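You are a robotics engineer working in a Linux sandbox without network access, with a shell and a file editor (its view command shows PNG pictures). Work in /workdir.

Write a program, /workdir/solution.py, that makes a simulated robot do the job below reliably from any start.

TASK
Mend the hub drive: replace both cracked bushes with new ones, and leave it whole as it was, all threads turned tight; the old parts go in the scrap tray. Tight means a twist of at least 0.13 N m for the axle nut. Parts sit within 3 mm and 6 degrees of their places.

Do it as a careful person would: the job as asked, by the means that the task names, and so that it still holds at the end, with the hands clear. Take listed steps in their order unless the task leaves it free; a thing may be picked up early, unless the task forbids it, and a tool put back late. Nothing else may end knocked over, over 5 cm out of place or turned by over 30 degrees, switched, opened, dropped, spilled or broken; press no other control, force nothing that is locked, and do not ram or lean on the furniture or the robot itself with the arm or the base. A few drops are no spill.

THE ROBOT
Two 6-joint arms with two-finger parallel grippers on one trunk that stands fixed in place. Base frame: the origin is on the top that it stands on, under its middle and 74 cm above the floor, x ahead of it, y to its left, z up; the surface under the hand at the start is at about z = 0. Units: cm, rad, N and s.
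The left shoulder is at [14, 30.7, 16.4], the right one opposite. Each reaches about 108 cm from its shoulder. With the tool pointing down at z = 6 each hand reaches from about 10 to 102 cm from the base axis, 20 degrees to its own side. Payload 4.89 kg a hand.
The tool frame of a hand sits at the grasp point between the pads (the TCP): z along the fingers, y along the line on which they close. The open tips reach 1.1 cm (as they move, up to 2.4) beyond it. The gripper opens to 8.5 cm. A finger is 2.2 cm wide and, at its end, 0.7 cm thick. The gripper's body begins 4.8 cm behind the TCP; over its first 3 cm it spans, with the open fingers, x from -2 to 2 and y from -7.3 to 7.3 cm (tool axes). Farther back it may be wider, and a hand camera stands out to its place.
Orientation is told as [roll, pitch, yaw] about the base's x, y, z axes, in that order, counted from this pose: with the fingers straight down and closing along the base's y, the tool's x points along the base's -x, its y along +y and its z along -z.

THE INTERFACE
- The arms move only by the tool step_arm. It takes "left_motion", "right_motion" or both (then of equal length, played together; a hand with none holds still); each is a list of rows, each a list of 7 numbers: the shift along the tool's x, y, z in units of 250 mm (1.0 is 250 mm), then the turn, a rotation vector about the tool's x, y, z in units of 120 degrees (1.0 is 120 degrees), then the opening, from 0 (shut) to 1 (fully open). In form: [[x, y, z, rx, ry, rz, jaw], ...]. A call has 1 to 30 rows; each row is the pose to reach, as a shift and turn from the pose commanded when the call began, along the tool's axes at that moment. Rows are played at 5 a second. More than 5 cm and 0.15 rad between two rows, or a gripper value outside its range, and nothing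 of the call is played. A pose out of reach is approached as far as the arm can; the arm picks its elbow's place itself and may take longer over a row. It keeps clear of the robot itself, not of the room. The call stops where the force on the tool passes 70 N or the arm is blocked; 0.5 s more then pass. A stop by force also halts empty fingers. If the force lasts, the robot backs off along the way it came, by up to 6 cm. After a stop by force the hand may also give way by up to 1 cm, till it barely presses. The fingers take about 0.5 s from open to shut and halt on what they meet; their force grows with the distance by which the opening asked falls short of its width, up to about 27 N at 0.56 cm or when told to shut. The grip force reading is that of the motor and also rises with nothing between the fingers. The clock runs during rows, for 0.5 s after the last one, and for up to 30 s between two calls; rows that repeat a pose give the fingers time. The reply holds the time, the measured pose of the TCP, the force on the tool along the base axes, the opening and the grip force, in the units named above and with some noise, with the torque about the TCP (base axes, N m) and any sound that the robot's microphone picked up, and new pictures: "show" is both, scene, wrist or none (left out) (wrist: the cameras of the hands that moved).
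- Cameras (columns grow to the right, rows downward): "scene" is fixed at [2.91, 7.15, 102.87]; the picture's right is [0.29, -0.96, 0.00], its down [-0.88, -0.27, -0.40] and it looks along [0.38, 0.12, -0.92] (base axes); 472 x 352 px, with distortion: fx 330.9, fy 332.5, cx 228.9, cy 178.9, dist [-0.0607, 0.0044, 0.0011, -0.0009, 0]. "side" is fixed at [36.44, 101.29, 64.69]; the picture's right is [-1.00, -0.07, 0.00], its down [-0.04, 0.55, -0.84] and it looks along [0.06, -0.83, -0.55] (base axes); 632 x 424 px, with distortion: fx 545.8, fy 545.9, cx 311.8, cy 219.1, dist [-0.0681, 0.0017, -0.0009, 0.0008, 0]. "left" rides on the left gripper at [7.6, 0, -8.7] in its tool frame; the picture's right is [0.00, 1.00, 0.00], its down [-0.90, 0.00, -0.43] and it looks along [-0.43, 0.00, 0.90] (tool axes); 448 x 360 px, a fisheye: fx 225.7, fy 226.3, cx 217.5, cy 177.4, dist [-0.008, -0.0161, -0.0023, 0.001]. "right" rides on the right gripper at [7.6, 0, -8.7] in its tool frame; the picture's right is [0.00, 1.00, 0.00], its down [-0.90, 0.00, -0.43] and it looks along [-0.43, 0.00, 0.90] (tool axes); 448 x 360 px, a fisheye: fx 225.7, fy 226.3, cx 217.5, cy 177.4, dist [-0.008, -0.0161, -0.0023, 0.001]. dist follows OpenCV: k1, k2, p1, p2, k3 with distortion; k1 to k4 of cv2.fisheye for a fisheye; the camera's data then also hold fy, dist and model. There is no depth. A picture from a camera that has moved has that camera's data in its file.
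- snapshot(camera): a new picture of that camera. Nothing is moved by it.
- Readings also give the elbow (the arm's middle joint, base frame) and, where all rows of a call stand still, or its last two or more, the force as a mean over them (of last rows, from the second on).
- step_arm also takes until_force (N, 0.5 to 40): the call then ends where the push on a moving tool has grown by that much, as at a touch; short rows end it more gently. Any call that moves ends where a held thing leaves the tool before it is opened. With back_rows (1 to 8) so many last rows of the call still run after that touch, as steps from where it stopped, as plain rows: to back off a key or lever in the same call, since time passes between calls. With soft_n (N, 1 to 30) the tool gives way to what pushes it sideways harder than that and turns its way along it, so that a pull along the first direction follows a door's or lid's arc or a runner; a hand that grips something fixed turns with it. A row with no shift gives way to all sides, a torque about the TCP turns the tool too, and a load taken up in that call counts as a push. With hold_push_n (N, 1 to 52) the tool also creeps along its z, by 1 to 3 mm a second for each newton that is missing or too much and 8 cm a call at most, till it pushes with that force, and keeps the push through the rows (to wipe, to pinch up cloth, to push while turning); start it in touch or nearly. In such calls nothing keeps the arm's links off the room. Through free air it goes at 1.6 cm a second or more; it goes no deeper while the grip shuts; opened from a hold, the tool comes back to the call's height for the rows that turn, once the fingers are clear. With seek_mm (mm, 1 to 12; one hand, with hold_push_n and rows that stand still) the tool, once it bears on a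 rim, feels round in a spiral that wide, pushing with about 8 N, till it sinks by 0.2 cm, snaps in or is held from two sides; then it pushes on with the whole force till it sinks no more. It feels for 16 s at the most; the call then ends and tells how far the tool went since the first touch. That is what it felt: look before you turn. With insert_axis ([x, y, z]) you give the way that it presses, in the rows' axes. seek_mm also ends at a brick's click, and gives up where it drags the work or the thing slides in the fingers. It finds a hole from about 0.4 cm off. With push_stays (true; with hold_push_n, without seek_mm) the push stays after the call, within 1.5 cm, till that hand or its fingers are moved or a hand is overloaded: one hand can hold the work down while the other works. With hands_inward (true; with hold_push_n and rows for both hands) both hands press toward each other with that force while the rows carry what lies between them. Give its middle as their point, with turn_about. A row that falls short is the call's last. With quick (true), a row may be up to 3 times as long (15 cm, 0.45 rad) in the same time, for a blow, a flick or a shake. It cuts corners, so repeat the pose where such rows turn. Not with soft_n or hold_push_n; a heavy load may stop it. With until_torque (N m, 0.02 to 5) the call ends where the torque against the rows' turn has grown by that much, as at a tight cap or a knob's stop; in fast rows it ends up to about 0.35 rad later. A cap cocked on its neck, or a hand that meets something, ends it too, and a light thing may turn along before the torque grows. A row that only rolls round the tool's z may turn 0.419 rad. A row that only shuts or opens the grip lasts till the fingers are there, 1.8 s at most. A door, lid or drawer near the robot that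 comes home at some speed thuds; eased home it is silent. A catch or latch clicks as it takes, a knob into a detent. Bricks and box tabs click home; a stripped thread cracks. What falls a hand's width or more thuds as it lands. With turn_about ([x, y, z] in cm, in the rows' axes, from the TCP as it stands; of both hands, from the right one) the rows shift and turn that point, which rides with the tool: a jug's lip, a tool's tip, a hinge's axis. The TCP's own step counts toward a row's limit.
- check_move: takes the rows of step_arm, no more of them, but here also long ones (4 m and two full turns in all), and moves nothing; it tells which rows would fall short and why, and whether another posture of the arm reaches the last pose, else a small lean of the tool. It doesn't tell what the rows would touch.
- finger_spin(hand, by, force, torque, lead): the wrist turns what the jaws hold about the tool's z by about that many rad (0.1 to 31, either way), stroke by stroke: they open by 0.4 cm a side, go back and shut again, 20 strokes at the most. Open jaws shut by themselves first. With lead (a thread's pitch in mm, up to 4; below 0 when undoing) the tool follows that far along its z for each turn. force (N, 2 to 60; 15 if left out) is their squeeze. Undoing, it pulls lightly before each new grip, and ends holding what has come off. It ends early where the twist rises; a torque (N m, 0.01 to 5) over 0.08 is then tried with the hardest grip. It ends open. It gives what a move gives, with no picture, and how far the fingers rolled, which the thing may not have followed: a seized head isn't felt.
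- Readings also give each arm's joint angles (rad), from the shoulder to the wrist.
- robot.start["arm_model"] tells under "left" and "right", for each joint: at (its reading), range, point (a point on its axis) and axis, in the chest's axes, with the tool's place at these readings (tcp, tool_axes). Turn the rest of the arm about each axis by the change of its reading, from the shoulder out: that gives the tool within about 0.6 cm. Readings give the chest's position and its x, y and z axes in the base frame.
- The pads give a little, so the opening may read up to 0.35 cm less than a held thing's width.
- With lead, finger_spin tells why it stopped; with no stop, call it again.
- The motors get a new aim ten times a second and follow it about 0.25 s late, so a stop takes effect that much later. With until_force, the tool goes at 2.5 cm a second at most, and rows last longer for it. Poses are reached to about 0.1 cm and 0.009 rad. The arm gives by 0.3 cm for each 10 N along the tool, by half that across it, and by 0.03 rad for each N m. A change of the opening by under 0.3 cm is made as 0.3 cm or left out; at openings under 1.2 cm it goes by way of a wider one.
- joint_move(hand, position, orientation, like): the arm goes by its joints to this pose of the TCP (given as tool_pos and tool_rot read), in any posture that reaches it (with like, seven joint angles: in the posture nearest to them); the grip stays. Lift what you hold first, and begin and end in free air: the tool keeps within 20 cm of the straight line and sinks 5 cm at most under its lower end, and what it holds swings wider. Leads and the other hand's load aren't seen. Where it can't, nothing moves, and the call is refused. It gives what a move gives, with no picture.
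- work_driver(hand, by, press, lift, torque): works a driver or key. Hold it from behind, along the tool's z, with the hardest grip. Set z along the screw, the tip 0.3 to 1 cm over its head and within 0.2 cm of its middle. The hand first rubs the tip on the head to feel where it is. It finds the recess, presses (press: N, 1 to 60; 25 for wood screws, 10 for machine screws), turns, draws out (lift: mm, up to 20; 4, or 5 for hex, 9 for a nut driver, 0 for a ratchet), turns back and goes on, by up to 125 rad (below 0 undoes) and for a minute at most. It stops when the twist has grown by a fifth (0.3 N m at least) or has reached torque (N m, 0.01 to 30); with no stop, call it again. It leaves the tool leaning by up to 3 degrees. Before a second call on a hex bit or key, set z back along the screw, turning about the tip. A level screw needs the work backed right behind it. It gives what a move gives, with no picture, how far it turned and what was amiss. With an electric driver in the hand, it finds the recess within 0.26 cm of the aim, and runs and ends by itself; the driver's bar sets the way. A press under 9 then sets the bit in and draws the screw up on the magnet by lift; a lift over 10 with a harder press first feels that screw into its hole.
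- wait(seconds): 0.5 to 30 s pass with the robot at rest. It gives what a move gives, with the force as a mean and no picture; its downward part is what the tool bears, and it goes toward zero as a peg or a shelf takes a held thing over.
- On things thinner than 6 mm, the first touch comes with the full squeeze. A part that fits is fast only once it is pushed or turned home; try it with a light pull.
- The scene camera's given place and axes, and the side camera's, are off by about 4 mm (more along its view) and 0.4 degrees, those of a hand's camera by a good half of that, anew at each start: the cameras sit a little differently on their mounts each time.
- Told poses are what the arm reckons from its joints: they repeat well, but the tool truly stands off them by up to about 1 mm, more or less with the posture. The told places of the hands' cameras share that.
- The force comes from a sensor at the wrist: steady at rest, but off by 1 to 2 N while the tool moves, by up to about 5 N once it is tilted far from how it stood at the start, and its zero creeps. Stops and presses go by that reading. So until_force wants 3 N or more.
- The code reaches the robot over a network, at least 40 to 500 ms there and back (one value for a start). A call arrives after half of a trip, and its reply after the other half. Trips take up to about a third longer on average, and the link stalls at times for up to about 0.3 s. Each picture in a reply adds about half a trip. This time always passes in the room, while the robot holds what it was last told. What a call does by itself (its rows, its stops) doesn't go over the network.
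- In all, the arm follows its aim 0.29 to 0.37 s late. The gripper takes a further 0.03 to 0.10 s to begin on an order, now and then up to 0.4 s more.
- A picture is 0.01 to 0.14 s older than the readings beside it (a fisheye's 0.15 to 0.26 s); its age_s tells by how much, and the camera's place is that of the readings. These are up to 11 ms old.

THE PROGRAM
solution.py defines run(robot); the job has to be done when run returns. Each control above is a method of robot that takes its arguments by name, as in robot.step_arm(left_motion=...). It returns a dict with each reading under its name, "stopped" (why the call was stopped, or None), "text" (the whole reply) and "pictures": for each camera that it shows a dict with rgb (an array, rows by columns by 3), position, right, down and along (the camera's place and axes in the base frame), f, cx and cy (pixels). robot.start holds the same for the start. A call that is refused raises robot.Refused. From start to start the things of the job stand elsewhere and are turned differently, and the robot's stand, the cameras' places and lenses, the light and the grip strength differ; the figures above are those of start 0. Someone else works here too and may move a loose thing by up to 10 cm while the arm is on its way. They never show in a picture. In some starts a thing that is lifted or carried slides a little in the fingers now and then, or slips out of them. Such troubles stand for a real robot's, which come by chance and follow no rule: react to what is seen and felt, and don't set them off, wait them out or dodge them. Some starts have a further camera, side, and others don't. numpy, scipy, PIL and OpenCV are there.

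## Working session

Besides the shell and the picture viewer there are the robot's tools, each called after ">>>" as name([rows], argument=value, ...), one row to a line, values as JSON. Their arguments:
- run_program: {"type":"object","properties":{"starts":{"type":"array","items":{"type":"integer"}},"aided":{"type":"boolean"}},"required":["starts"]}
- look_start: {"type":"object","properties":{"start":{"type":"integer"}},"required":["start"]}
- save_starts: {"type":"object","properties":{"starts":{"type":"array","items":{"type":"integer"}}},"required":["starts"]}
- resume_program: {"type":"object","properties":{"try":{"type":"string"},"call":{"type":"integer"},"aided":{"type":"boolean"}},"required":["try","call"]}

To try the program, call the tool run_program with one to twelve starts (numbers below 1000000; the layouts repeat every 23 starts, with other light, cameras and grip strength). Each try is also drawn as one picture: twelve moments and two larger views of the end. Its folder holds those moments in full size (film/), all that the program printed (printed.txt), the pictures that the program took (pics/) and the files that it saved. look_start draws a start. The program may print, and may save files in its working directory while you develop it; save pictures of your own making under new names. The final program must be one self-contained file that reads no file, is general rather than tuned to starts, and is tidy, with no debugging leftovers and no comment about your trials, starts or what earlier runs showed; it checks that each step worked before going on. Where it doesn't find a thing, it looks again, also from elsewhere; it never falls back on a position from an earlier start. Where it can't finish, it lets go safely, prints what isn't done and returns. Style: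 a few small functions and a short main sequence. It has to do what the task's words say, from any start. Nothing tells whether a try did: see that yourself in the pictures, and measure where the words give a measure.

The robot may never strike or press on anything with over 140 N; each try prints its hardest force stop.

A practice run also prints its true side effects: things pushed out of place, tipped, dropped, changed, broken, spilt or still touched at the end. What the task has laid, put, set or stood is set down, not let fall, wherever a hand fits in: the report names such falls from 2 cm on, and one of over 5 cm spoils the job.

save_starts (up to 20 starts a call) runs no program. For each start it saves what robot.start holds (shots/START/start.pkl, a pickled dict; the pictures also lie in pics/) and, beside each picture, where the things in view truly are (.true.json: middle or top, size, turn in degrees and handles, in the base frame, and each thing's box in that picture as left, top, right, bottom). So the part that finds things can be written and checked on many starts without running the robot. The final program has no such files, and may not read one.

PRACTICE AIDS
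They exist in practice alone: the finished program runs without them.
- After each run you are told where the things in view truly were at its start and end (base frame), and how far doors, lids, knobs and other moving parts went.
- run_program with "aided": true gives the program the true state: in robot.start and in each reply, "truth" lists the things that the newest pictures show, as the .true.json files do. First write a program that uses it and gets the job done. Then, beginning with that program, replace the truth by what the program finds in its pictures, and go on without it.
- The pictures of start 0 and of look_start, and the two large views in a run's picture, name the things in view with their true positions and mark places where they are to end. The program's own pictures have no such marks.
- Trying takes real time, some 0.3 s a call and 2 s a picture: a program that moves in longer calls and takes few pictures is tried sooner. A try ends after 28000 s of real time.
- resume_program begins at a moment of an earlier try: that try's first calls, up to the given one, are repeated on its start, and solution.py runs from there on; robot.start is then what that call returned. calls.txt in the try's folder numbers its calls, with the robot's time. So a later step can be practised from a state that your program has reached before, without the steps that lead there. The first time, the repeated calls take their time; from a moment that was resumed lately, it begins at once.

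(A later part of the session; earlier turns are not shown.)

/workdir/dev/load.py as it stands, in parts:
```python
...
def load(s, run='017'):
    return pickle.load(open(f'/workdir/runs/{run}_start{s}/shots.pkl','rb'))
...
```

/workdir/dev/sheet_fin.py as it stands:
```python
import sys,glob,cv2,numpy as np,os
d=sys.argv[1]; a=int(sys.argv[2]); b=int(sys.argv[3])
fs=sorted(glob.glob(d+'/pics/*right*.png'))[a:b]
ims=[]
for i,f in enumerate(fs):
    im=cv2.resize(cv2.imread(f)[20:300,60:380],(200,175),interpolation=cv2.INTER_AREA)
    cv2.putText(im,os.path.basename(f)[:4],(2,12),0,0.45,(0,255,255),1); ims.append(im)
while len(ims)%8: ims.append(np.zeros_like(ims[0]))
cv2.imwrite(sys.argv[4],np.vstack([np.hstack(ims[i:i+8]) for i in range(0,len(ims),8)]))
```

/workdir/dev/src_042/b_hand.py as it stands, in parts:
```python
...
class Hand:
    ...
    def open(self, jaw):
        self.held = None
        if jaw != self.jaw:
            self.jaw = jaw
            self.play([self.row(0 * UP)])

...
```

>>> run_program(starts=[300,301,302,303,304,305,306,307,308,309,310,311])

```text
start 300: the program ran to its end; ended at 690 s after 336 calls; force stops 0; side effects: none; picture: runs/049_start300/film.png
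truly, at the start (base frame, cm): new bush middle [22.4, -8.3, 1.2], turned 107.0 degrees; new bush middle [36.6, 3.0, 1.2], turned -161.0 degrees; chain sprocket middle [31.5, 18.0, 9.5], turned -90.0 degrees; axle spacer middle [31.5, 18.0, 11.9], turned -90.0 degrees; axle nut middle [31.5, 18.0, 13.2], turned -90.0 degrees; scrap top [11.1, 13.9, 0.4], turned -47.0 degrees; leaflet middle [56.8, 9.2, 13.3], turned -102.0 degrees
truly, at the end (base frame, cm): new bush middle [34.0, 20.5, 7.9], turned 151.0 degrees; new bush middle [34.0, 15.4, 7.9], turned 3.0 degrees; chain sprocket middle [31.5, 18.0, 9.5], turned -90.0 degrees; axle spacer middle [31.5, 17.9, 11.9], turned 174.0 degrees; axle nut middle [31.5, 18.0, 13.2], turned -123.0 degrees; cracked bush middle [9.0, 15.7, 1.6], turned -94.0 degrees; cracked bush middle [12.8, 12.3, 1.6], turned -169.0 degrees; scrap top [11.1, 13.9, 0.4], turned -47.0 degrees; leaflet middle [56.8, 9.2, 13.3], turned -102.0 degrees; scrap tray middle [11.1, 13.9, 1.8], turned -47.0 degrees

start 301: the program ran to its end; ended at 736 s after 315 calls; force stops 0; side effects: none; picture: runs/049_start301/film.png
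truly, at the start (base frame, cm): new bush middle [36.7, -6.8, 1.2], turned -92.0 degrees; new bush middle [18.0, 5.1, 1.2], turned -32.0 degrees; chain sprocket middle [31.5, 8.0, 9.5], turned -90.0 degrees; axle spacer middle [31.5, 8.0, 11.9], turned -90.0 degrees; axle nut middle [31.5, 8.0, 13.2], turned -90.0 degrees; scrap top [25.0, 24.6, 0.4], turned -121.0 degrees; leaflet middle [55.0, 5.8, 13.3], turned -76.0 degrees; scrap tray middle [25.0, 24.6, 1.8], turned -121.0 degrees
truly, at the end (base frame, cm): new bush middle [34.0, 10.6, 7.9], turned -46.0 degrees; new bush middle [34.0, 5.5, 7.9], turned 59.0 degrees; chain sprocket middle [31.5, 8.0, 9.5], turned -90.0 degrees; axle spacer middle [31.4, 8.0, 11.9], turned -179.0 degrees; axle nut middle [31.5, 8.0, 13.2], turned -130.0 degrees; cracked bush middle [26.3, 26.7, 1.6], turned -4.0 degrees; cracked bush middle [23.7, 22.6, 1.6], turned -64.0 degrees; scrap top [25.0, 24.6, 0.4], turned -121.0 degrees; leaflet middle [55.0, 5.8, 13.3], turned -76.0 degrees; scrap tray middle [25.0, 24.6, 1.8], turned -121.0 degrees

start 302: the program ran to its end; ended at 672 s after 331 calls; force stops 0; side effects: none; picture: runs/049_start302/film.png
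truly, at the start (base frame, cm): new bush middle [43.7, -1.8, 1.2], turned -179.0 degrees; new bush middle [33.4, -9.9, 1.2], turned 125.0 degrees; chain sprocket middle [31.5, 3.0, 9.5], turned -90.0 degrees; axle spacer middle [31.5, 3.0, 11.9], turned -90.0 degrees; axle nut middle [31.5, 3.0, 13.2], turned -90.0 degrees; scrap top [34.5, 23.4, 0.4], turned -114.0 degrees; leaflet middle [60.9, 0.7, 13.3], turned -80.0 degrees; scrap tray middle [34.5, 23.4, 1.8], turned -114.0 degrees
truly, at the end (base frame, cm): new bush middle [34.1, 0.5, 7.9], turned -91.0 degrees; new bush middle [34.1, 5.5, 7.9], turned -145.0 degrees; chain sprocket middle [31.5, 3.1, 9.5], turned -90.0 degrees; axle spacer middle [31.4, 3.0, 11.9], turned -90.0 degrees; axle nut middle [31.5, 3.0, 13.2], turned -132.0 degrees; cracked bush middle [35.4, 25.3, 1.6], turned -140.0 degrees; cracked bush middle [33.5, 21.0, 1.6], turned -95.0 degrees; scrap top [34.5, 23.4, 0.4], turned -114.0 degrees; scrap tray middle [34.5, 23.4, 1.8], turned -114.0 degrees; leaflet middle [60.9, 0.7, 13.3], turned -80.0 degrees

start 303: the program ran to its end; ended at 665 s after 335 calls; force stops 0; side effects: none; picture: runs/049_start303/film.png
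truly, at the start (base frame, cm): new bush middle [26.4, -9.2, 1.2], turned 168.0 degrees; new bush middle [26.2, -4.1, 1.2], turned 72.0 degrees; chain sprocket middle [31.5, 13.0, 9.5], turned -90.0 degrees; axle spacer middle [31.5, 13.0, 11.9], turned -90.0 degrees; axle nut middle [31.5, 13.0, 13.2], turned -90.0 degrees; scrap top [36.1, 28.7, 0.4], turned -74.0 degrees; leaflet middle [60.4, 4.3, 13.3], turned -88.0 degrees
truly, at the end (base frame, cm): new bush middle [34.1, 15.6, 7.9], turned -150.0 degrees; new bush middle [34.1, 10.4, 7.9], turned 118.0 degrees; chain sprocket middle [31.5, 13.0, 9.5], turned -90.0 degrees; axle spacer middle [31.4, 13.0, 11.9], turned -90.0 degrees; axle nut middle [31.5, 13.0, 13.2], turned -68.0 degrees; cracked bush middle [35.5, 30.4, 1.6], turned -94.0 degrees; cracked bush middle [36.8, 26.3, 1.6], turned -49.0 degrees; scrap top [36.1, 28.7, 0.4], turned -74.0 degrees; scrap tray middle [36.1, 28.7, 1.8], turned -74.0 degrees; leaflet middle [60.4, 4.3, 13.3], turned -88.0 degrees

start 304: the program ran to its end; ended at 633 s after 313 calls; force stops 0; side effects: none; picture: runs/049_start304/film.png
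truly, at the start (base frame, cm): new bush middle [21.1, -4.6, 1.2], turned 109.0 degrees; new bush middle [33.8, -10.0, 1.2], turned 11.0 degrees; new bush middle [29.0, 5.5, 7.9], turned -90.0 degrees; chain sprocket middle [31.5, 3.0, 9.5], turned -90.0 degrees; axle spacer middle [31.5, 3.0, 11.9], turned -90.0 degrees; axle nut middle [31.5, 3.0, 13.2], turned -90.0 degrees; scrap top [17.2, 9.6, 0.4], turned -96.0 degrees; leaflet middle [51.8, 15.4, 13.3], turned -89.0 degrees; blue plug middle [39.4, -41.6, 0.7], turned -90.0 degrees
truly, at the end (base frame, cm): new bush middle [34.1, 0.4, 7.9], turned -160.0 degrees; new bush middle [34.0, 5.6, 7.9], turned 57.0 degrees; new bush middle [29.0, 5.5, 7.9], turned -90.0 degrees; chain sprocket middle [31.5, 3.0, 9.5], turned -90.0 degrees; axle spacer middle [31.4, 3.0, 11.9], turned -31.0 degrees; axle nut middle [31.5, 3.0, 13.2], turned -134.0 degrees; cracked bush middle [17.2, 12.0, 1.6], turned -124.0 degrees; cracked bush middle [17.1, 7.2, 1.6], turned -49.0 degrees; scrap top [17.2, 9.6, 0.4], turned -96.0 degrees; leaflet middle [51.8, 15.4, 13.3], turned -89.0 degrees; scrap tray middle [17.2, 9.6, 1.8], turned -96.0 degrees

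start 305: the program ran to its end; ended at 679 s after 326 calls; force stops 0; side effects: none; picture: runs/049_start305/film.png
truly, at the start (base frame, cm): new bush middle [22.6, -19.5, 1.2], turned -106.0 degrees; new bush middle [45.3, 3.1, 1.2], turned -101.0 degrees; chain sprocket middle [31.5, 8.0, 9.5], turned -90.0 degrees; axle spacer middle [31.5, 8.0, 11.9], turned -90.0 degrees; axle nut middle [31.5, 8.0, 13.2], turned -90.0 degrees; scrap top [32.8, 22.9, 0.4], turned -102.0 degrees; leaflet middle [59.6, 12.5, 13.3], turned -93.0 degrees; scrap tray middle [32.8, 22.9, 1.8], turned -102.0 degrees
truly, at the end (base frame, cm): new bush middle [34.1, 10.5, 7.9], turned -61.0 degrees; new bush middle [34.1, 5.4, 7.9], turned 23.0 degrees; chain sprocket middle [31.5, 8.0, 9.5], turned -90.0 degrees; axle spacer middle [31.5, 7.9, 11.9], turned -90.0 degrees; axle nut middle [31.5, 8.0, 13.2], turned -127.0 degrees; cracked bush middle [33.5, 25.5, 1.6], turned -124.0 degrees; cracked bush middle [32.3, 20.4, 1.6], turned 146.0 degrees; scrap top [32.8, 22.9, 0.4], turned -102.0 degrees; scrap tray middle [32.8, 22.9, 1.8], turned -102.0 degrees; leaflet middle [59.6, 12.5, 13.3], turned -93.0 degrees

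start 306: the program ran to its end; ended at 602 s after 300 calls; force stops 0; side effects: none; picture: runs/049_start306/film.png
truly, at the start (base frame, cm): new bush middle [23.2, -17.3, 1.2], turned -16.0 degrees; new bush middle [46.1, 12.4, 1.2], turned 104.0 degrees; chain sprocket middle [31.5, 8.0, 9.5], turned -90.0 degrees; axle spacer middle [31.5, 8.0, 11.9], turned -90.0 degrees; axle nut middle [31.5, 8.0, 13.2], turned -90.0 degrees; scrap top [23.8, 24.8, 0.4], turned -88.0 degrees; leaflet middle [62.2, 15.9, 13.3], turned -89.0 degrees; scrap tray middle [23.8, 24.8, 1.8], turned -88.0 degrees
truly, at the end (base frame, cm): new bush middle [34.0, 10.6, 7.9], turned 29.0 degrees; new bush middle [34.1, 5.5, 7.9], turned 150.0 degrees; chain sprocket middle [31.5, 8.0, 9.5], turned -90.0 degrees; axle spacer middle [31.5, 8.0, 11.9], turned -105.0 degrees; axle nut middle [31.5, 8.0, 13.2], turned 171.0 degrees; cracked bush middle [23.9, 27.3, 1.6], turned -109.0 degrees; cracked bush middle [23.8, 22.4, 1.6], turned -49.0 degrees; scrap top [23.8, 24.8, 0.4], turned -88.0 degrees; scrap tray middle [23.8, 24.8, 1.8], turned -88.0 degrees; leaflet middle [62.2, 15.9, 13.3], turned -89.0 degrees

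start 307: the program ran to its end; ended at 657 s after 388 calls; force stops 0; side effects: none; picture: runs/049_start307/film.png
truly, at the start (base frame, cm): new bush middle [22.4, -13.1, 1.2], turned -93.0 degrees; new bush middle [18.4, -21.3, 1.2], turned -115.0 degrees; chain sprocket middle [31.5, 3.0, 9.5], turned -90.0 degrees; axle spacer middle [31.5, 3.0, 11.9], turned -90.0 degrees; axle nut middle [31.5, 3.0, 13.2], turned -90.0 degrees; scrap top [28.5, 23.5, 0.4], turned -71.0 degrees; leaflet middle [53.9, 15.4, 13.3], turned -90.0 degrees; scrap tray middle [28.5, 23.5, 1.8], turned -71.0 degrees
truly, at the end (base frame, cm): new bush middle [34.1, 0.5, 7.9], turned 132.0 degrees; new bush middle [34.1, 5.6, 7.9], turned -178.0 degrees; chain sprocket middle [31.5, 3.0, 9.5], turned -89.0 degrees; axle spacer middle [31.4, 3.0, 11.9], turned -105.0 degrees; axle nut middle [31.5, 3.0, 13.2], turned -132.0 degrees; cracked bush middle [27.3, 26.2, 1.6], turned -95.0 degrees; cracked bush middle [29.3, 21.2, 1.6], turned -49.0 degrees; scrap top [28.5, 23.5, 0.4], turned -71.0 degrees; leaflet middle [53.9, 15.4, 13.3], turned -90.0 degrees; scrap tray middle [28.5, 23.5, 1.8], turned -71.0 degrees

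start 308: the program ran to its end; ended at 735 s after 330 calls; force stops 0; side effects: none; picture: runs/049_start308/film.png
truly, at the start (base frame, cm): new bush middle [20.2, -14.3, 1.2], turned 7.0 degrees; new bush middle [17.4, 4.9, 1.2], turned 108.0 degrees; chain sprocket middle [31.5, 8.0, 9.5], turned -90.0 degrees; axle spacer middle [31.5, 8.0, 11.9], turned -90.0 degrees; axle nut middle [31.5, 8.0, 13.2], turned -90.0 degrees; scrap top [17.3, 16.6, 0.4], turned 148.0 degrees; leaflet middle [55.9, 17.6, 13.3], turned -89.0 degrees
truly, at the end (base frame, cm): new bush middle [34.0, 10.5, 7.9], turned 53.0 degrees; new bush middle [34.0, 5.5, 7.9], turned -29.0 degrees; chain sprocket middle [31.5, 8.0, 9.5], turned -90.0 degrees; axle spacer middle [31.5, 7.9, 11.9], turned -105.0 degrees; axle nut middle [31.5, 8.0, 13.2], turned 172.0 degrees; cracked bush middle [14.9, 17.8, 1.6], turned -94.0 degrees; cracked bush middle [19.5, 15.3, 1.6], turned -154.0 degrees; scrap top [17.3, 16.6, 0.4], turned 148.0 degrees; scrap tray middle [17.3, 16.6, 1.8], turned 148.0 degrees; leaflet middle [55.9, 17.6, 13.3], turned -89.0 degrees

start 309: the program ran to its end; ended at 691 s after 296 calls; force stops 0; side effects: none; picture: runs/049_start309/film.png
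truly, at the start (base frame, cm): new bush middle [31.6, -4.3, 1.2], turned 86.0 degrees; new bush middle [15.1, 12.9, 1.2], turned 42.0 degrees; chain sprocket middle [31.5, 8.0, 9.5], turned -90.0 degrees; axle spacer middle [31.5, 8.0, 11.9], turned -90.0 degrees; axle nut middle [31.5, 8.0, 13.2], turned -90.0 degrees; scrap top [28.0, 27.3, 0.4], turned -109.0 degrees; leaflet middle [54.8, -2.3, 13.3], turned -88.0 degrees; scrap tray middle [28.0, 27.3, 1.8], turned -109.0 degrees
truly, at the end (base frame, cm): new bush middle [34.0, 10.6, 7.9], turned 90.0 degrees; chain sprocket middle [31.5, 8.0, 9.5], turned -90.0 degrees; axle spacer middle [31.5, 8.0, 11.9], turned -136.0 degrees; axle nut middle [31.5, 8.0, 13.2], turned -9.0 degrees; cracked bush middle [28.8, 29.4, 1.6], turned -139.0 degrees; cracked bush middle [27.2, 25.0, 1.6], turned -79.0 degrees; scrap top [28.0, 27.3, 0.4], turned -109.0 degrees; leaflet middle [54.8, -2.3, 13.3], turned -88.0 degrees; scrap tray middle [28.0, 27.3, 1.8], turned -109.0 degrees

start 310: the program ran to its end; ended at 726 s after 322 calls; force stops 0; side effects: none; picture: runs/049_start310/film.png
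truly, at the start (base frame, cm): new bush middle [35.7, -10.2, 1.2], turned -137.0 degrees; new bush middle [37.6, 17.5, 1.2], turned 135.0 degrees; chain sprocket middle [31.5, 3.0, 9.5], turned -90.0 degrees; axle spacer middle [31.5, 3.0, 11.9], turned -90.0 degrees; axle nut middle [31.5, 3.0, 13.2], turned -90.0 degrees; scrap top [21.5, 21.3, 0.4], turned -120.0 degrees; leaflet middle [62.4, -4.4, 13.3], turned -87.0 degrees
truly, at the end (base frame, cm): new bush middle [34.1, 0.4, 7.9], turned -60.0 degrees; new bush middle [34.0, 5.6, 7.9], turned -180.0 degrees; chain sprocket middle [31.5, 3.0, 9.5], turned -89.0 degrees; axle spacer middle [31.5, 2.9, 11.9], turned -105.0 degrees; axle nut middle [31.5, 3.0, 13.2], turned 51.0 degrees; cracked bush middle [22.7, 23.6, 1.6], turned -154.0 degrees; cracked bush middle [20.3, 19.1, 1.6], turned -94.0 degrees; scrap top [21.5, 21.3, 0.4], turned -120.0 degrees; scrap tray middle [21.5, 21.3, 1.8], turned -120.0 degrees; leaflet middle [62.4, -4.4, 13.3], turned -87.0 degrees

start 311: the program ran to its end; ended at 626 s after 317 calls; force stops 0; side effects: none; picture: runs/049_start311/film.png
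truly, at the start (base frame, cm): new bush middle [22.3, -15.3, 1.2], turned -11.0 degrees; new bush middle [23.0, -4.2, 1.2], turned 49.0 degrees; new bush middle [29.0, 10.6, 7.9], turned -90.0 degrees; chain sprocket middle [31.5, 8.0, 9.5], turned -90.0 degrees; axle spacer middle [31.5, 8.0, 11.9], turned -90.0 degrees; axle nut middle [31.5, 8.0, 13.2], turned -90.0 degrees; cracked bush middle [34.0, 5.5, 7.9], turned -90.0 degrees; scrap top [14.1, 16.3, 0.4], turned -118.0 degrees; leaflet middle [53.4, 7.0, 13.3], turned -100.0 degrees
truly, at the end (base frame, cm): new bush middle [34.0, 10.6, 7.9], turned 33.0 degrees; new bush middle [34.1, 5.5, 7.9], turned 95.0 degrees; new bush middle [29.0, 10.5, 7.9], turned -90.0 degrees; chain sprocket middle [31.5, 8.1, 9.5], turned -90.0 degrees; axle spacer middle [31.5, 8.0, 11.9], turned -46.0 degrees; axle nut middle [31.5, 8.0, 13.2], turned 111.0 degrees; cracked bush middle [15.6, 18.4, 1.6], turned -4.0 degrees; cracked bush middle [13.0, 14.2, 1.6], turned -79.0 degrees; scrap top [14.1, 16.3, 0.4], turned -118.0 degrees; leaflet middle [53.4, 7.0, 13.3], turned -100.0 degrees; scrap tray middle [14.1, 16.3, 1.8], turned -118.0 degrees
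```

```bash
cd /workdir && python dev/sheet_fin.py runs/049_start309 10 74 dev/sh309.png; cat runs/049_*/printed.txt
```

```text
(no output)
```

View /workdir/dev/sh309.png

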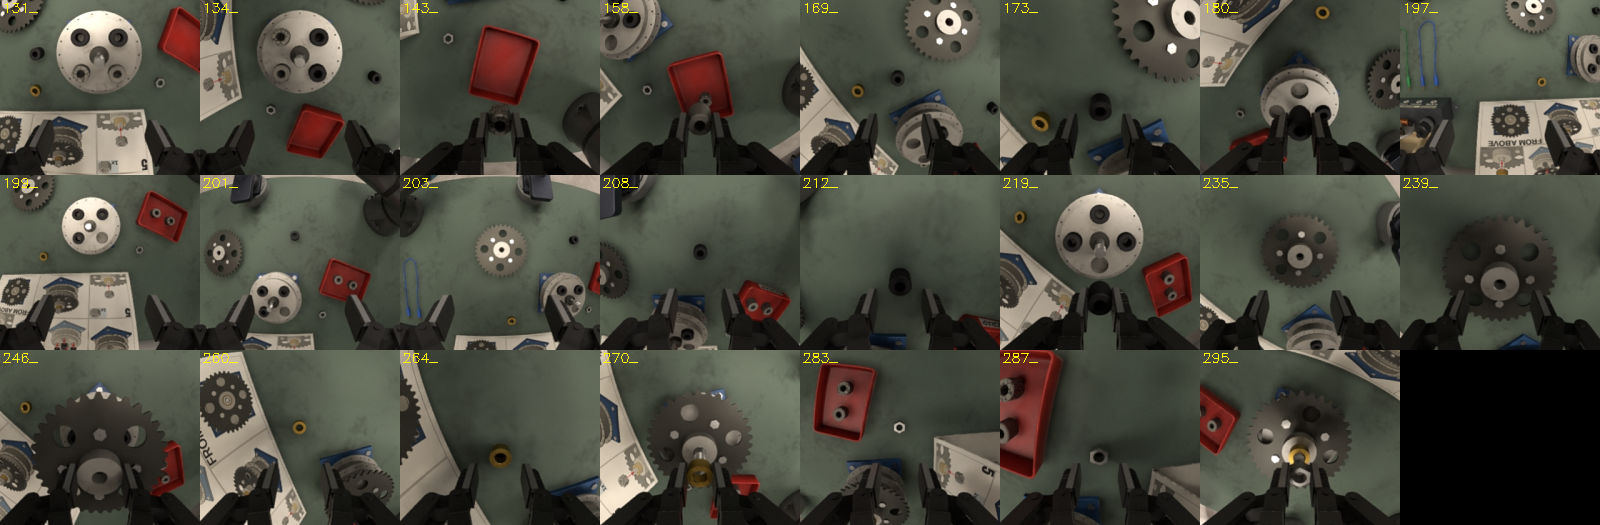

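>>> run_program(starts=[312,313,314,315,316,317,318,319,320,321,322,323])

```text
start 312: the program ran to its end; ended at 723 s after 318 calls; force stops 0; side effects: none; picture: runs/050_start312/film.png
truly, at the start (base frame, cm): new bush middle [38.4, -11.0, 1.2], turned -103.0 degrees; new bush middle [40.7, 6.0, 1.2], turned -102.0 degrees; chain sprocket middle [31.5, 3.0, 9.5], turned -90.0 degrees; axle spacer middle [31.5, 3.0, 11.9], turned -90.0 degrees; axle nut middle [31.5, 3.0, 13.2], turned -90.0 degrees; scrap top [26.2, 21.4, 0.4], turned -121.0 degrees; leaflet middle [55.0, -7.3, 13.3], turned -95.0 degrees
truly, at the end (base frame, cm): new bush middle [34.1, 5.5, 7.9], turned -58.0 degrees; new bush middle [34.1, 0.5, 7.9], turned 14.0 degrees; chain sprocket middle [31.5, 3.0, 9.5], turned -90.0 degrees; axle spacer middle [31.4, 3.0, 11.9], turned -116.0 degrees; axle nut middle [31.5, 3.0, 13.2], turned -13.0 degrees; cracked bush middle [27.3, 23.5, 1.6], turned -4.0 degrees; cracked bush middle [25.0, 19.3, 1.6], turned -94.0 degrees; scrap top [26.2, 21.4, 0.4], turned -121.0 degrees; leaflet middle [55.0, -7.3, 13.3], turned -95.0 degrees; scrap tray middle [26.2, 21.4, 1.8], turned -121.0 degrees

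start 313: the program ran to its end; ended at 633 s after 299 calls; force stops 0; side effects: none; picture: runs/050_start313/film.png
truly, at the start (base frame, cm): new bush middle [2.4, -7.7, 1.2], turned 20.0 degrees; new bush middle [30.9, -17.3, 1.2], turned 154.0 degrees; chain sprocket middle [31.5, 8.0, 9.5], turned -90.0 degrees; axle spacer middle [31.5, 8.0, 11.9], turned -90.0 degrees; axle nut middle [31.5, 8.0, 13.2], turned -90.0 degrees; scrap top [27.8, 29.8, 0.4], turned -60.0 degrees; leaflet middle [58.1, 21.6, 13.3], turned -82.0 degrees; scrap tray middle [27.8, 29.8, 1.8], turned -60.0 degrees
truly, at the end (base frame, cm): new bush middle [34.1, 10.6, 7.9], turned -70.0 degrees; new bush middle [34.1, 5.5, 7.9], turned -177.0 degrees; chain sprocket middle [31.5, 8.0, 9.5], turned -90.0 degrees; axle spacer middle [31.5, 8.0, 11.9], turned -120.0 degrees; axle nut middle [31.5, 8.0, 13.2], turned -128.0 degrees; cracked bush middle [26.3, 31.9, 1.6], turned -94.0 degrees; cracked bush middle [29.0, 27.7, 1.6], turned -34.0 degrees; scrap top [27.8, 29.8, 0.4], turned -60.0 degrees; leaflet middle [58.1, 21.6, 13.3], turned -82.0 degrees; scrap tray middle [27.8, 29.8, 1.8], turned -60.0 degrees

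start 314: the program ran to its end; ended at 756 s after 320 calls; force stops 0; side effects: none; picture: runs/050_start314/film.png
truly, at the start (base frame, cm): new bush middle [33.2, 14.6, 1.2], turned -160.0 degrees; new bush middle [19.8, 0.4, 1.2], turned 127.0 degrees; chain sprocket middle [31.5, 3.0, 9.5], turned -90.0 degrees; axle spacer middle [31.5, 3.0, 11.9], turned -90.0 degrees; axle nut middle [31.5, 3.0, 13.2], turned -90.0 degrees; scrap top [16.4, 20.3, 0.4], turned -110.0 degrees; leaflet middle [58.7, 3.4, 13.3], turned -96.0 degrees
truly, at the end (base frame, cm): new bush middle [34.1, 0.5, 7.9], turned 81.0 degrees; new bush middle [34.0, 5.5, 7.9], turned 172.0 degrees; chain sprocket middle [31.5, 3.0, 9.5], turned -90.0 degrees; axle spacer middle [31.5, 3.0, 11.9], turned -151.0 degrees; axle nut middle [31.5, 3.0, 13.2], turned -133.0 degrees; cracked bush middle [17.0, 22.6, 1.6], turned -139.0 degrees; cracked bush middle [15.6, 18.2, 1.6], turned -79.0 degrees; scrap top [16.4, 20.3, 0.4], turned -110.0 degrees; leaflet middle [58.7, 3.4, 13.3], turned -96.0 degrees; scrap tray middle [16.4, 20.3, 1.8], turned -110.0 degrees

start 315: the program ran to its end; ended at 610 s after 308 calls; force stops 0; side effects: none; picture: runs/050_start315/film.png
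truly, at the start (base frame, cm): new bush middle [20.9, -14.7, 1.2], turned 68.0 degrees; new bush middle [20.6, -6.9, 1.2], turned -125.0 degrees; chain sprocket middle [31.5, 8.0, 9.5], turned -90.0 degrees; axle spacer middle [31.5, 8.0, 11.9], turned -90.0 degrees; axle nut middle [31.5, 8.0, 13.2], turned -90.0 degrees; scrap top [23.0, 22.1, 0.4], turned -85.0 degrees; leaflet middle [56.8, 6.5, 13.3], turned -92.0 degrees
truly, at the end (base frame, cm): new bush middle [34.0, 10.6, 7.9], turned 114.0 degrees; new bush middle [34.1, 5.5, 7.9], turned -80.0 degrees; chain sprocket middle [31.5, 8.0, 9.5], turned -90.0 degrees; axle spacer middle [31.4, 8.0, 11.9], turned -111.0 degrees; axle nut middle [31.5, 8.0, 13.2], turned -130.0 degrees; cracked bush middle [22.5, 24.5, 1.6], turned -109.0 degrees; cracked bush middle [23.4, 19.6, 1.6], turned -49.0 degrees; scrap top [23.0, 22.1, 0.4], turned -85.0 degrees; leaflet middle [56.8, 6.5, 13.3], turned -92.0 degrees; scrap tray middle [23.0, 22.1, 1.8], turned -85.0 degrees

start 316: the program ran to its end; ended at 621 s after 364 calls; force stops 0; side effects: none; picture: runs/050_start316/film.png
truly, at the start (base frame, cm): new bush middle [20.3, -26.7, 1.2], turned -86.0 degrees; new bush middle [23.2, -15.3, 1.2], turned -29.0 degrees; chain sprocket middle [31.5, 3.0, 9.5], turned -90.0 degrees; axle spacer middle [31.5, 3.0, 11.9], turned -90.0 degrees; axle nut middle [31.5, 3.0, 13.2], turned -90.0 degrees; scrap top [16.1, -4.1, 0.4], turned 101.0 degrees; leaflet middle [58.6, 16.7, 13.3], turned -94.0 degrees
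truly, at the end (base frame, cm): new bush middle [34.1, 5.6, 7.9], turned -44.0 degrees; new bush middle [34.0, 0.5, 7.9], turned 16.0 degrees; chain sprocket middle [31.5, 3.0, 9.5], turned -90.0 degrees; axle spacer middle [31.4, 3.0, 11.9], turned -90.0 degrees; axle nut middle [31.5, 3.0, 13.2], turned -132.0 degrees; cracked bush middle [15.7, -1.9, 1.6], turned -94.0 degrees; cracked bush middle [16.5, -6.5, 1.6], turned -49.0 degrees; scrap top [16.1, -4.1, 0.4], turned 101.0 degrees; scrap tray middle [16.1, -4.1, 1.8], turned 101.0 degrees; leaflet middle [58.6, 16.7, 13.3], turned -94.0 degrees

start 317: the program ran to its end; ended at 671 s after 318 calls; force stops 0; side effects: none; picture: runs/050_start317/film.png
truly, at the start (base frame, cm): new bush middle [20.9, -11.7, 1.2], turned 105.0 degrees; new bush middle [39.2, -16.3, 1.2], turned 161.0 degrees; chain sprocket middle [31.5, 13.0, 9.5], turned -90.0 degrees; axle spacer middle [31.5, 13.0, 11.9], turned -90.0 degrees; axle nut middle [31.5, 13.0, 13.2], turned -90.0 degrees; scrap top [18.6, 15.8, 0.4], turned -77.0 degrees; leaflet middle [60.1, 6.7, 13.3], turned -101.0 degrees
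truly, at the end (base frame, cm): new bush middle [34.0, 10.5, 7.9], turned 120.0 degrees; new bush middle [34.0, 15.5, 7.9], turned -153.0 degrees; chain sprocket middle [31.5, 13.0, 9.5], turned -90.0 degrees; axle spacer middle [31.4, 13.0, 11.9], turned -120.0 degrees; axle nut middle [31.5, 13.0, 13.2], turned -4.0 degrees; cracked bush middle [17.9, 18.3, 1.6], turned -95.0 degrees; cracked bush middle [19.2, 13.4, 1.6], turned -20.0 degrees; scrap top [18.6, 15.8, 0.4], turned -77.0 degrees; scrap tray middle [18.6, 15.8, 1.8], turned -77.0 degrees; leaflet middle [60.1, 6.7, 13.3], turned -101.0 degrees

start 318: the program ran to its end; ended at 842 s after 423 calls; force stops 0; side effects: none; picture: runs/050_start318/film.png
truly, at the start (base frame, cm): new bush middle [18.3, -18.6, 1.2], turned -35.0 degrees; new bush middle [25.8, -9.2, 1.2], turned -3.0 degrees; chain sprocket middle [31.5, 8.0, 9.5], turned -90.0 degrees; axle spacer middle [31.5, 8.0, 11.9], turned -90.0 degrees; axle nut middle [31.5, 8.0, 13.2], turned -90.0 degrees; scrap top [20.4, 24.0, 0.4], turned -106.0 degrees; leaflet middle [55.7, 0.6, 13.3], turned -82.0 degrees
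truly, at the end (base frame, cm): new bush middle [34.1, 5.5, 7.9], turned 9.0 degrees; new bush middle [34.0, 10.5, 7.9], turned 86.0 degrees; chain sprocket middle [31.5, 8.0, 9.5], turned -90.0 degrees; axle spacer middle [31.4, 8.0, 11.9], turned -105.0 degrees; axle nut middle [31.5, 8.0, 13.2], turned 171.0 degrees; cracked bush middle [21.3, 26.0, 1.6], turned -169.0 degrees; cracked bush middle [19.9, 21.7, 1.6], turned -64.0 degrees; scrap top [20.4, 24.0, 0.4], turned -106.0 degrees; leaflet middle [55.7, 0.6, 13.3], turned -82.0 degrees; scrap tray middle [20.4, 24.0, 1.8], turned -106.0 degrees

start 319: the program ran to its end; ended at 661 s after 316 calls; force stops 0; side effects: none; picture: runs/050_start319/film.png
truly, at the start (base frame, cm): new bush middle [35.9, -18.0, 1.2], turned 89.0 degrees; new bush middle [45.4, -1.9, 1.2], turned -175.0 degrees; chain sprocket middle [31.5, 3.0, 9.5], turned -90.0 degrees; axle spacer middle [31.5, 3.0, 11.9], turned -90.0 degrees; axle nut middle [31.5, 3.0, 13.2], turned -90.0 degrees; scrap top [18.0, 22.0, 0.4], turned -112.0 degrees; leaflet middle [62.5, 11.8, 13.3], turned -85.0 degrees
truly, at the end (base frame, cm): new bush middle [34.0, 5.5, 7.9], turned 133.0 degrees; new bush middle [34.1, 0.4, 7.9], turned -101.0 degrees; chain sprocket middle [31.6, 3.0, 9.5], turned -90.0 degrees; axle spacer middle [31.5, 2.9, 11.9], turned -30.0 degrees; axle nut middle [31.5, 3.0, 13.2], turned -133.0 degrees; cracked bush middle [19.0, 24.3, 1.6], turned -139.0 degrees; cracked bush middle [17.0, 19.8, 1.6], turned -79.0 degrees; scrap top [18.0, 22.0, 0.4], turned -112.0 degrees; scrap tray middle [18.0, 22.0, 1.8], turned -112.0 degrees; leaflet middle [62.5, 11.8, 13.3], turned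 -85.0 degrees

start 320: the program ran to its end; ended at 592 s after 300 calls; force stops 0; side effects: none; picture: runs/050_start320/film.png
truly, at the start (base frame, cm): new bush middle [21.4, 0.3, 1.2], turned -91.0 degrees; new bush middle [32.9, -16.3, 1.2], turned -97.0 degrees; chain sprocket middle [31.5, 3.0, 9.5], turned -90.0 degrees; axle spacer middle [31.5, 3.0, 11.9], turned -90.0 degrees; axle nut middle [31.5, 3.0, 13.2], turned -90.0 degrees; scrap top [30.7, 22.5, 0.4], turned -90.0 degrees; leaflet middle [58.3, 13.6, 13.3], turned -108.0 degrees; scrap tray middle [30.7, 22.5, 1.8], turned -90.0 degrees
truly, at the end (base frame, cm): new bush middle [34.1, 0.5, 7.9], turned 29.0 degrees; new bush middle [34.1, 5.5, 7.9], turned -51.0 degrees; chain sprocket middle [31.5, 3.0, 9.5], turned -90.0 degrees; axle spacer middle [31.4, 3.0, 11.9], turned -135.0 degrees; axle nut middle [31.5, 3.0, 13.2], turned -12.0 degrees; cracked bush middle [30.6, 24.4, 1.6], turned -109.0 degrees; cracked bush middle [30.6, 20.2, 1.6], turned -49.0 degrees; scrap top [30.7, 22.5, 0.4], turned -90.0 degrees; scrap tray middle [30.7, 22.5, 1.8], turned -90.0 degrees; leaflet middle [58.3, 13.6, 13.3], turned -108.0 degrees

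start 321: the program ran to its end; ended at 595 s after 302 calls; force stops 0; side effects: none; picture: runs/050_start321/film.png
truly, at the start (base frame, cm): new bush middle [35.7, -19.6, 1.2], turned 116.0 degrees; new bush middle [42.6, 11.6, 1.2], turned -155.0 degrees; chain sprocket middle [31.5, 8.0, 9.5], turned -90.0 degrees; axle spacer middle [31.5, 8.0, 11.9], turned -90.0 degrees; axle nut middle [31.5, 8.0, 13.2], turned -90.0 degrees; scrap top [28.0, 23.1, 0.4], turned -98.0 degrees; leaflet middle [64.0, 20.6, 13.3], turned -90.0 degrees; blue plug middle [39.4, -36.6, 0.7], turned -90.0 degrees
truly, at the end (base frame, cm): new bush middle [34.1, 10.6, 7.9], turned 161.0 degrees; new bush middle [34.1, 5.5, 7.9], turned 160.0 degrees; chain sprocket middle [31.5, 8.0, 9.5], turned -90.0 degrees; axle spacer middle [31.5, 7.9, 11.9], turned -120.0 degrees; axle nut middle [31.5, 8.0, 13.2], turned 51.0 degrees; cracked bush middle [28.2, 25.1, 1.6], turned -154.0 degrees; cracked bush middle [27.6, 20.6, 1.6], turned -64.0 degrees; scrap top [28.0, 23.1, 0.4], turned -98.0 degrees; scrap tray middle [28.0, 23.1, 1.8], turned -98.0 degrees; leaflet middle [64.0, 20.6, 13.3], turned -90.0 degrees

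start 322: the program ran to its end; ended at 663 s after 310 calls; force stops 0; side effects: none; picture: runs/050_start322/film.png
truly, at the start (base frame, cm): new bush middle [30.5, 18.4, 1.2], turned -96.0 degrees; new bush middle [18.3, 2.8, 1.2], turned -157.0 degrees; chain sprocket middle [31.5, 8.0, 9.5], turned -90.0 degrees; axle spacer middle [31.5, 8.0, 11.9], turned -90.0 degrees; axle nut middle [31.5, 8.0, 13.2], turned -90.0 degrees; scrap top [30.7, 29.4, 0.4], turned -103.0 degrees; leaflet middle [58.8, 9.2, 13.3], turned -87.0 degrees; scrap tray middle [30.7, 29.4, 1.8], turned -103.0 degrees
truly, at the end (base frame, cm): new bush middle [34.1, 5.5, 7.9], turned 99.0 degrees; new bush middle [34.1, 10.6, 7.9], turned -112.0 degrees; chain sprocket middle [31.5, 8.0, 9.5], turned -90.0 degrees; axle spacer middle [31.5, 7.9, 11.9], turned -120.0 degrees; axle nut middle [31.5, 8.0, 13.2], turned 51.0 degrees; cracked bush middle [31.1, 31.4, 1.6], turned -124.0 degrees; cracked bush middle [30.2, 27.0, 1.6], turned -64.0 degrees; scrap top [30.7, 29.4, 0.4], turned -103.0 degrees; leaflet middle [58.8, 9.2, 13.3], turned -87.0 degrees; scrap tray middle [30.7, 29.4, 1.8], turned -103.0 degrees

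start 323: the program ran to its end; ended at 680 s after 332 calls; force stops 0; side effects: none; picture: runs/050_start323/film.png
truly, at the start (base frame, cm): new bush middle [22.4, -8.3, 1.2], turned 108.0 degrees; new bush middle [36.6, 3.0, 1.2], turned -161.0 degrees; chain sprocket middle [31.5, 18.0, 9.5], turned -90.0 degrees; axle spacer middle [31.5, 18.0, 11.9], turned -90.0 degrees; axle nut middle [31.5, 18.0, 13.2], turned -90.0 degrees; scrap top [11.1, 13.9, 0.4], turned -47.0 degrees; leaflet middle [56.8, 9.2, 13.3], turned -102.0 degrees
truly, at the end (base frame, cm): new bush middle [34.0, 20.6, 7.9], turned 151.0 degrees; new bush middle [34.0, 15.5, 7.9], turned -147.0 degrees; chain sprocket middle [31.5, 18.0, 9.5], turned -89.0 degrees; axle spacer middle [31.5, 18.0, 11.9], turned -106.0 degrees; axle nut middle [31.5, 18.0, 13.2], turned -121.0 degrees; cracked bush middle [9.0, 15.9, 1.6], turned -94.0 degrees; cracked bush middle [12.7, 12.1, 1.6], turned -19.0 degrees; scrap top [11.1, 13.9, 0.4], turned -47.0 degrees; leaflet middle [56.8, 9.2, 13.3], turned -102.0 degrees; scrap tray middle [11.1, 13.9, 1.8], turned -47.0 degrees
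```

```bash
cd /workdir && for d in runs/049_* runs/050_*; do echo -n "${d#*start}: $(wc -c < $d/printed.txt)/$(ls $d/pics/*_right.png | wc -l)/$(cmp -s $d/solution.py solution.py && echo same)  "; done; echo; python - <<'EOF'
import glob,os,json,cv2,numpy as np
rows=[]
for d in sorted(glob.glob('runs/049_*')+glob.glob('runs/050_*')):
    fs=sorted(glob.glob(d+'/pics/*_right.png'))
    if len(fs)>33:
        print(d,len(fs),' '.join('%d'%json.load(open(f[:-4]+'.json'))['position'][2] for f in fs[10:]))
EOF
python dev/sheet_fin.py runs/050_start318 10 74 dev/sh318.png
```

```text
300: 0/36/same  301: 0/33/same  302: 0/38/same  303: 0/38/same  304: 0/33/same  305: 0/33/same  306: 0/33/same  307: 0/37/same  308: 0/33/same  309: 0/33/same  310: 0/35/same  311: 0/33/same  312: 0/35/same  313: 0/33/same  314: 0/36/same  315: 0/36/same  316: 0/35/same  317: 0/36/same  318: 0/51/same  319: 0/33/same  320: 0/33/same  321: 0/33/same  322: 0/33/same  323: 0/35/same  
runs/049_start300 36 27 27 27 27 26 15 26 38 38 39 39 26 15 26 26 16 28 26 14 26 26 14 26 26 14 26
runs/049_start302 38 27 27 27 27 26 15 25 25 17 26 15 26 38 38 39 39 25 15 26 25 16 28 25 14 26 25 14 26
runs/049_start303 38 27 27 27 27 25 15 26 38 38 39 39 26 15 25 15 26 26 16 28 26 16 28 25 14 26 25 14 26
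runs/049_start307 37 26 14 27 27 27 27 26 15 26 38 38 39 39 27 17 26 15 26 26 16 28 26 14 26 26 14 26
runs/049_start310 35 27 27 27 27 26 15 26 15 26 38 38 40 39 25 15 26 26 16 28 25 14 26 26 14 26
runs/050_start312 35 27 27 27 27 27 17 25 15 26 38 38 39 39 26 15 26 25 16 28 26 14 26 25 14 26
runs/050_start314 36 27 27 27 27 25 15 25 26 15 26 38 38 39 39 26 15 26 26 16 28 26 14 26 25 14 26
runs/050_start315 36 27 27 27 27 26 15 26 38 38 40 39 26 15 26 25 16 28 25 14 26 25 14 26 26 14 26
runs/050_start316 35 27 27 27 27 26 15 26 38 38 39 39 27 17 26 15 26 25 16 28 25 14 26 26 14 26
runs/050_start317 36 27 27 27 27 26 15 26 38 38 39 39 26 15 26 26 16 28 26 14 26 26 14 25 25 14 26
runs/050_start318 51 27 27 27 27 25 15 26 25 15 26 26 15 26 38 38 39 39 27 17 26 15 26 25 16 26 16 28 26 16 28 26 14 25 25 14 26 26 14 25 14 26
runs/050_start323 35 27 27 27 27 25 15 26 38 38 39 39 26 15 26 25 16 26 16 28 25 14 26 25 14 26
```

View /workdir/dev/sh318.png

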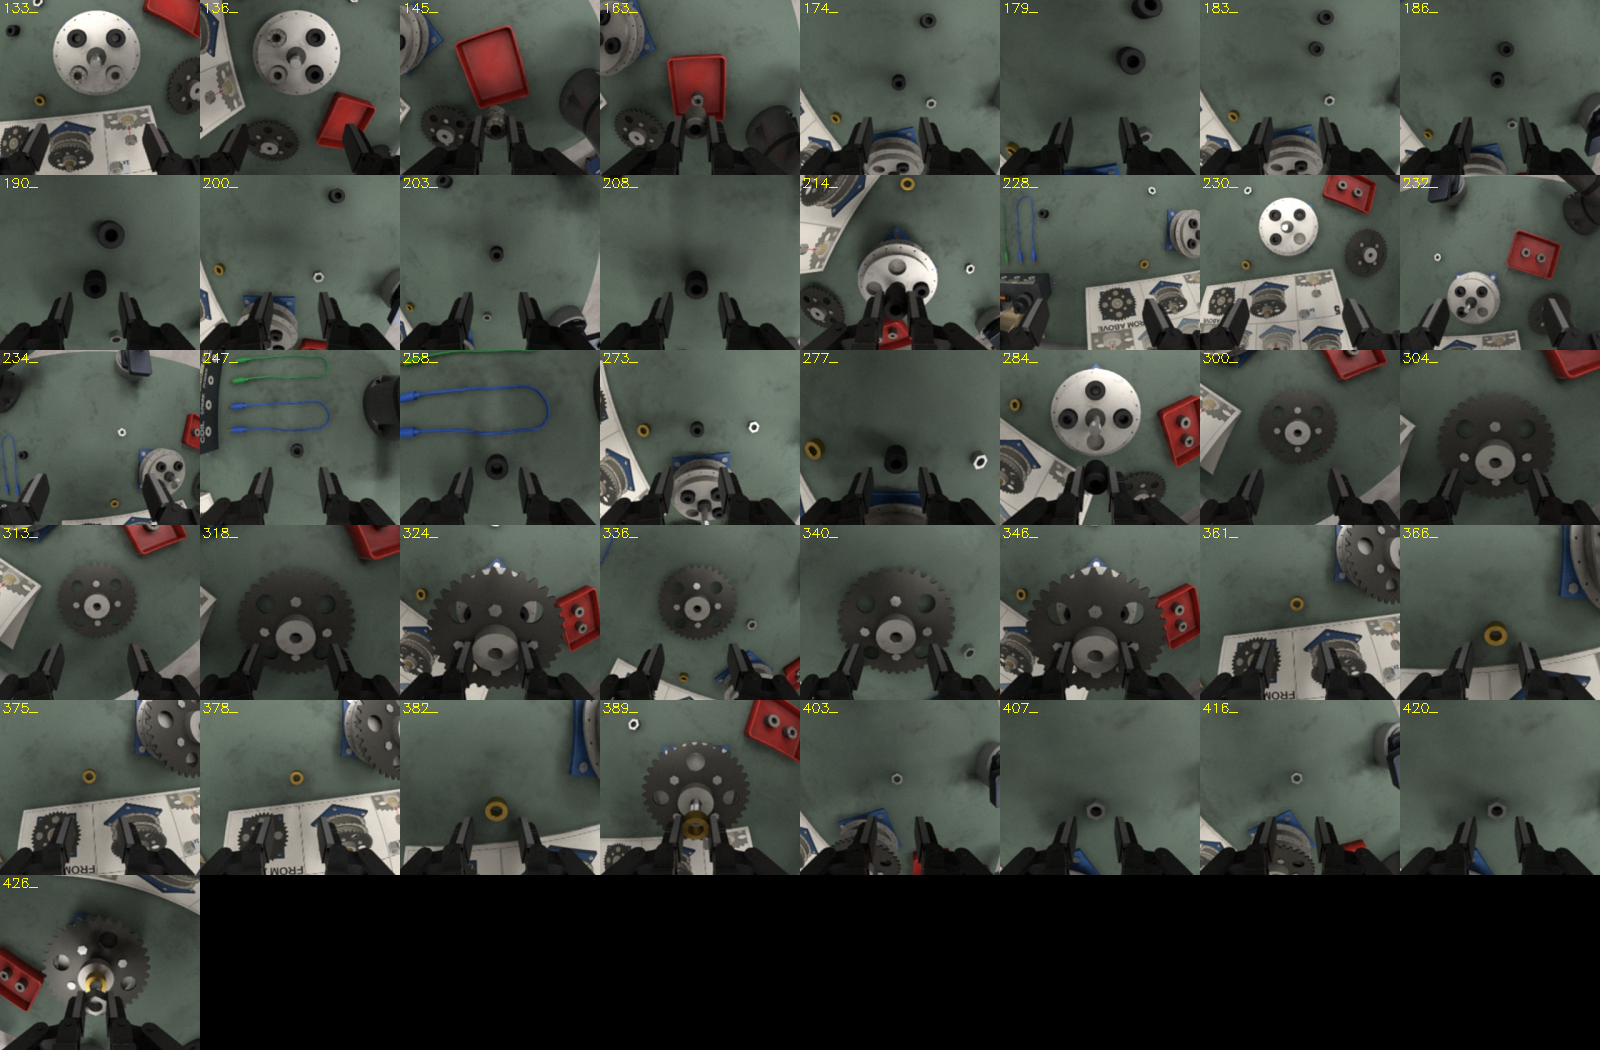

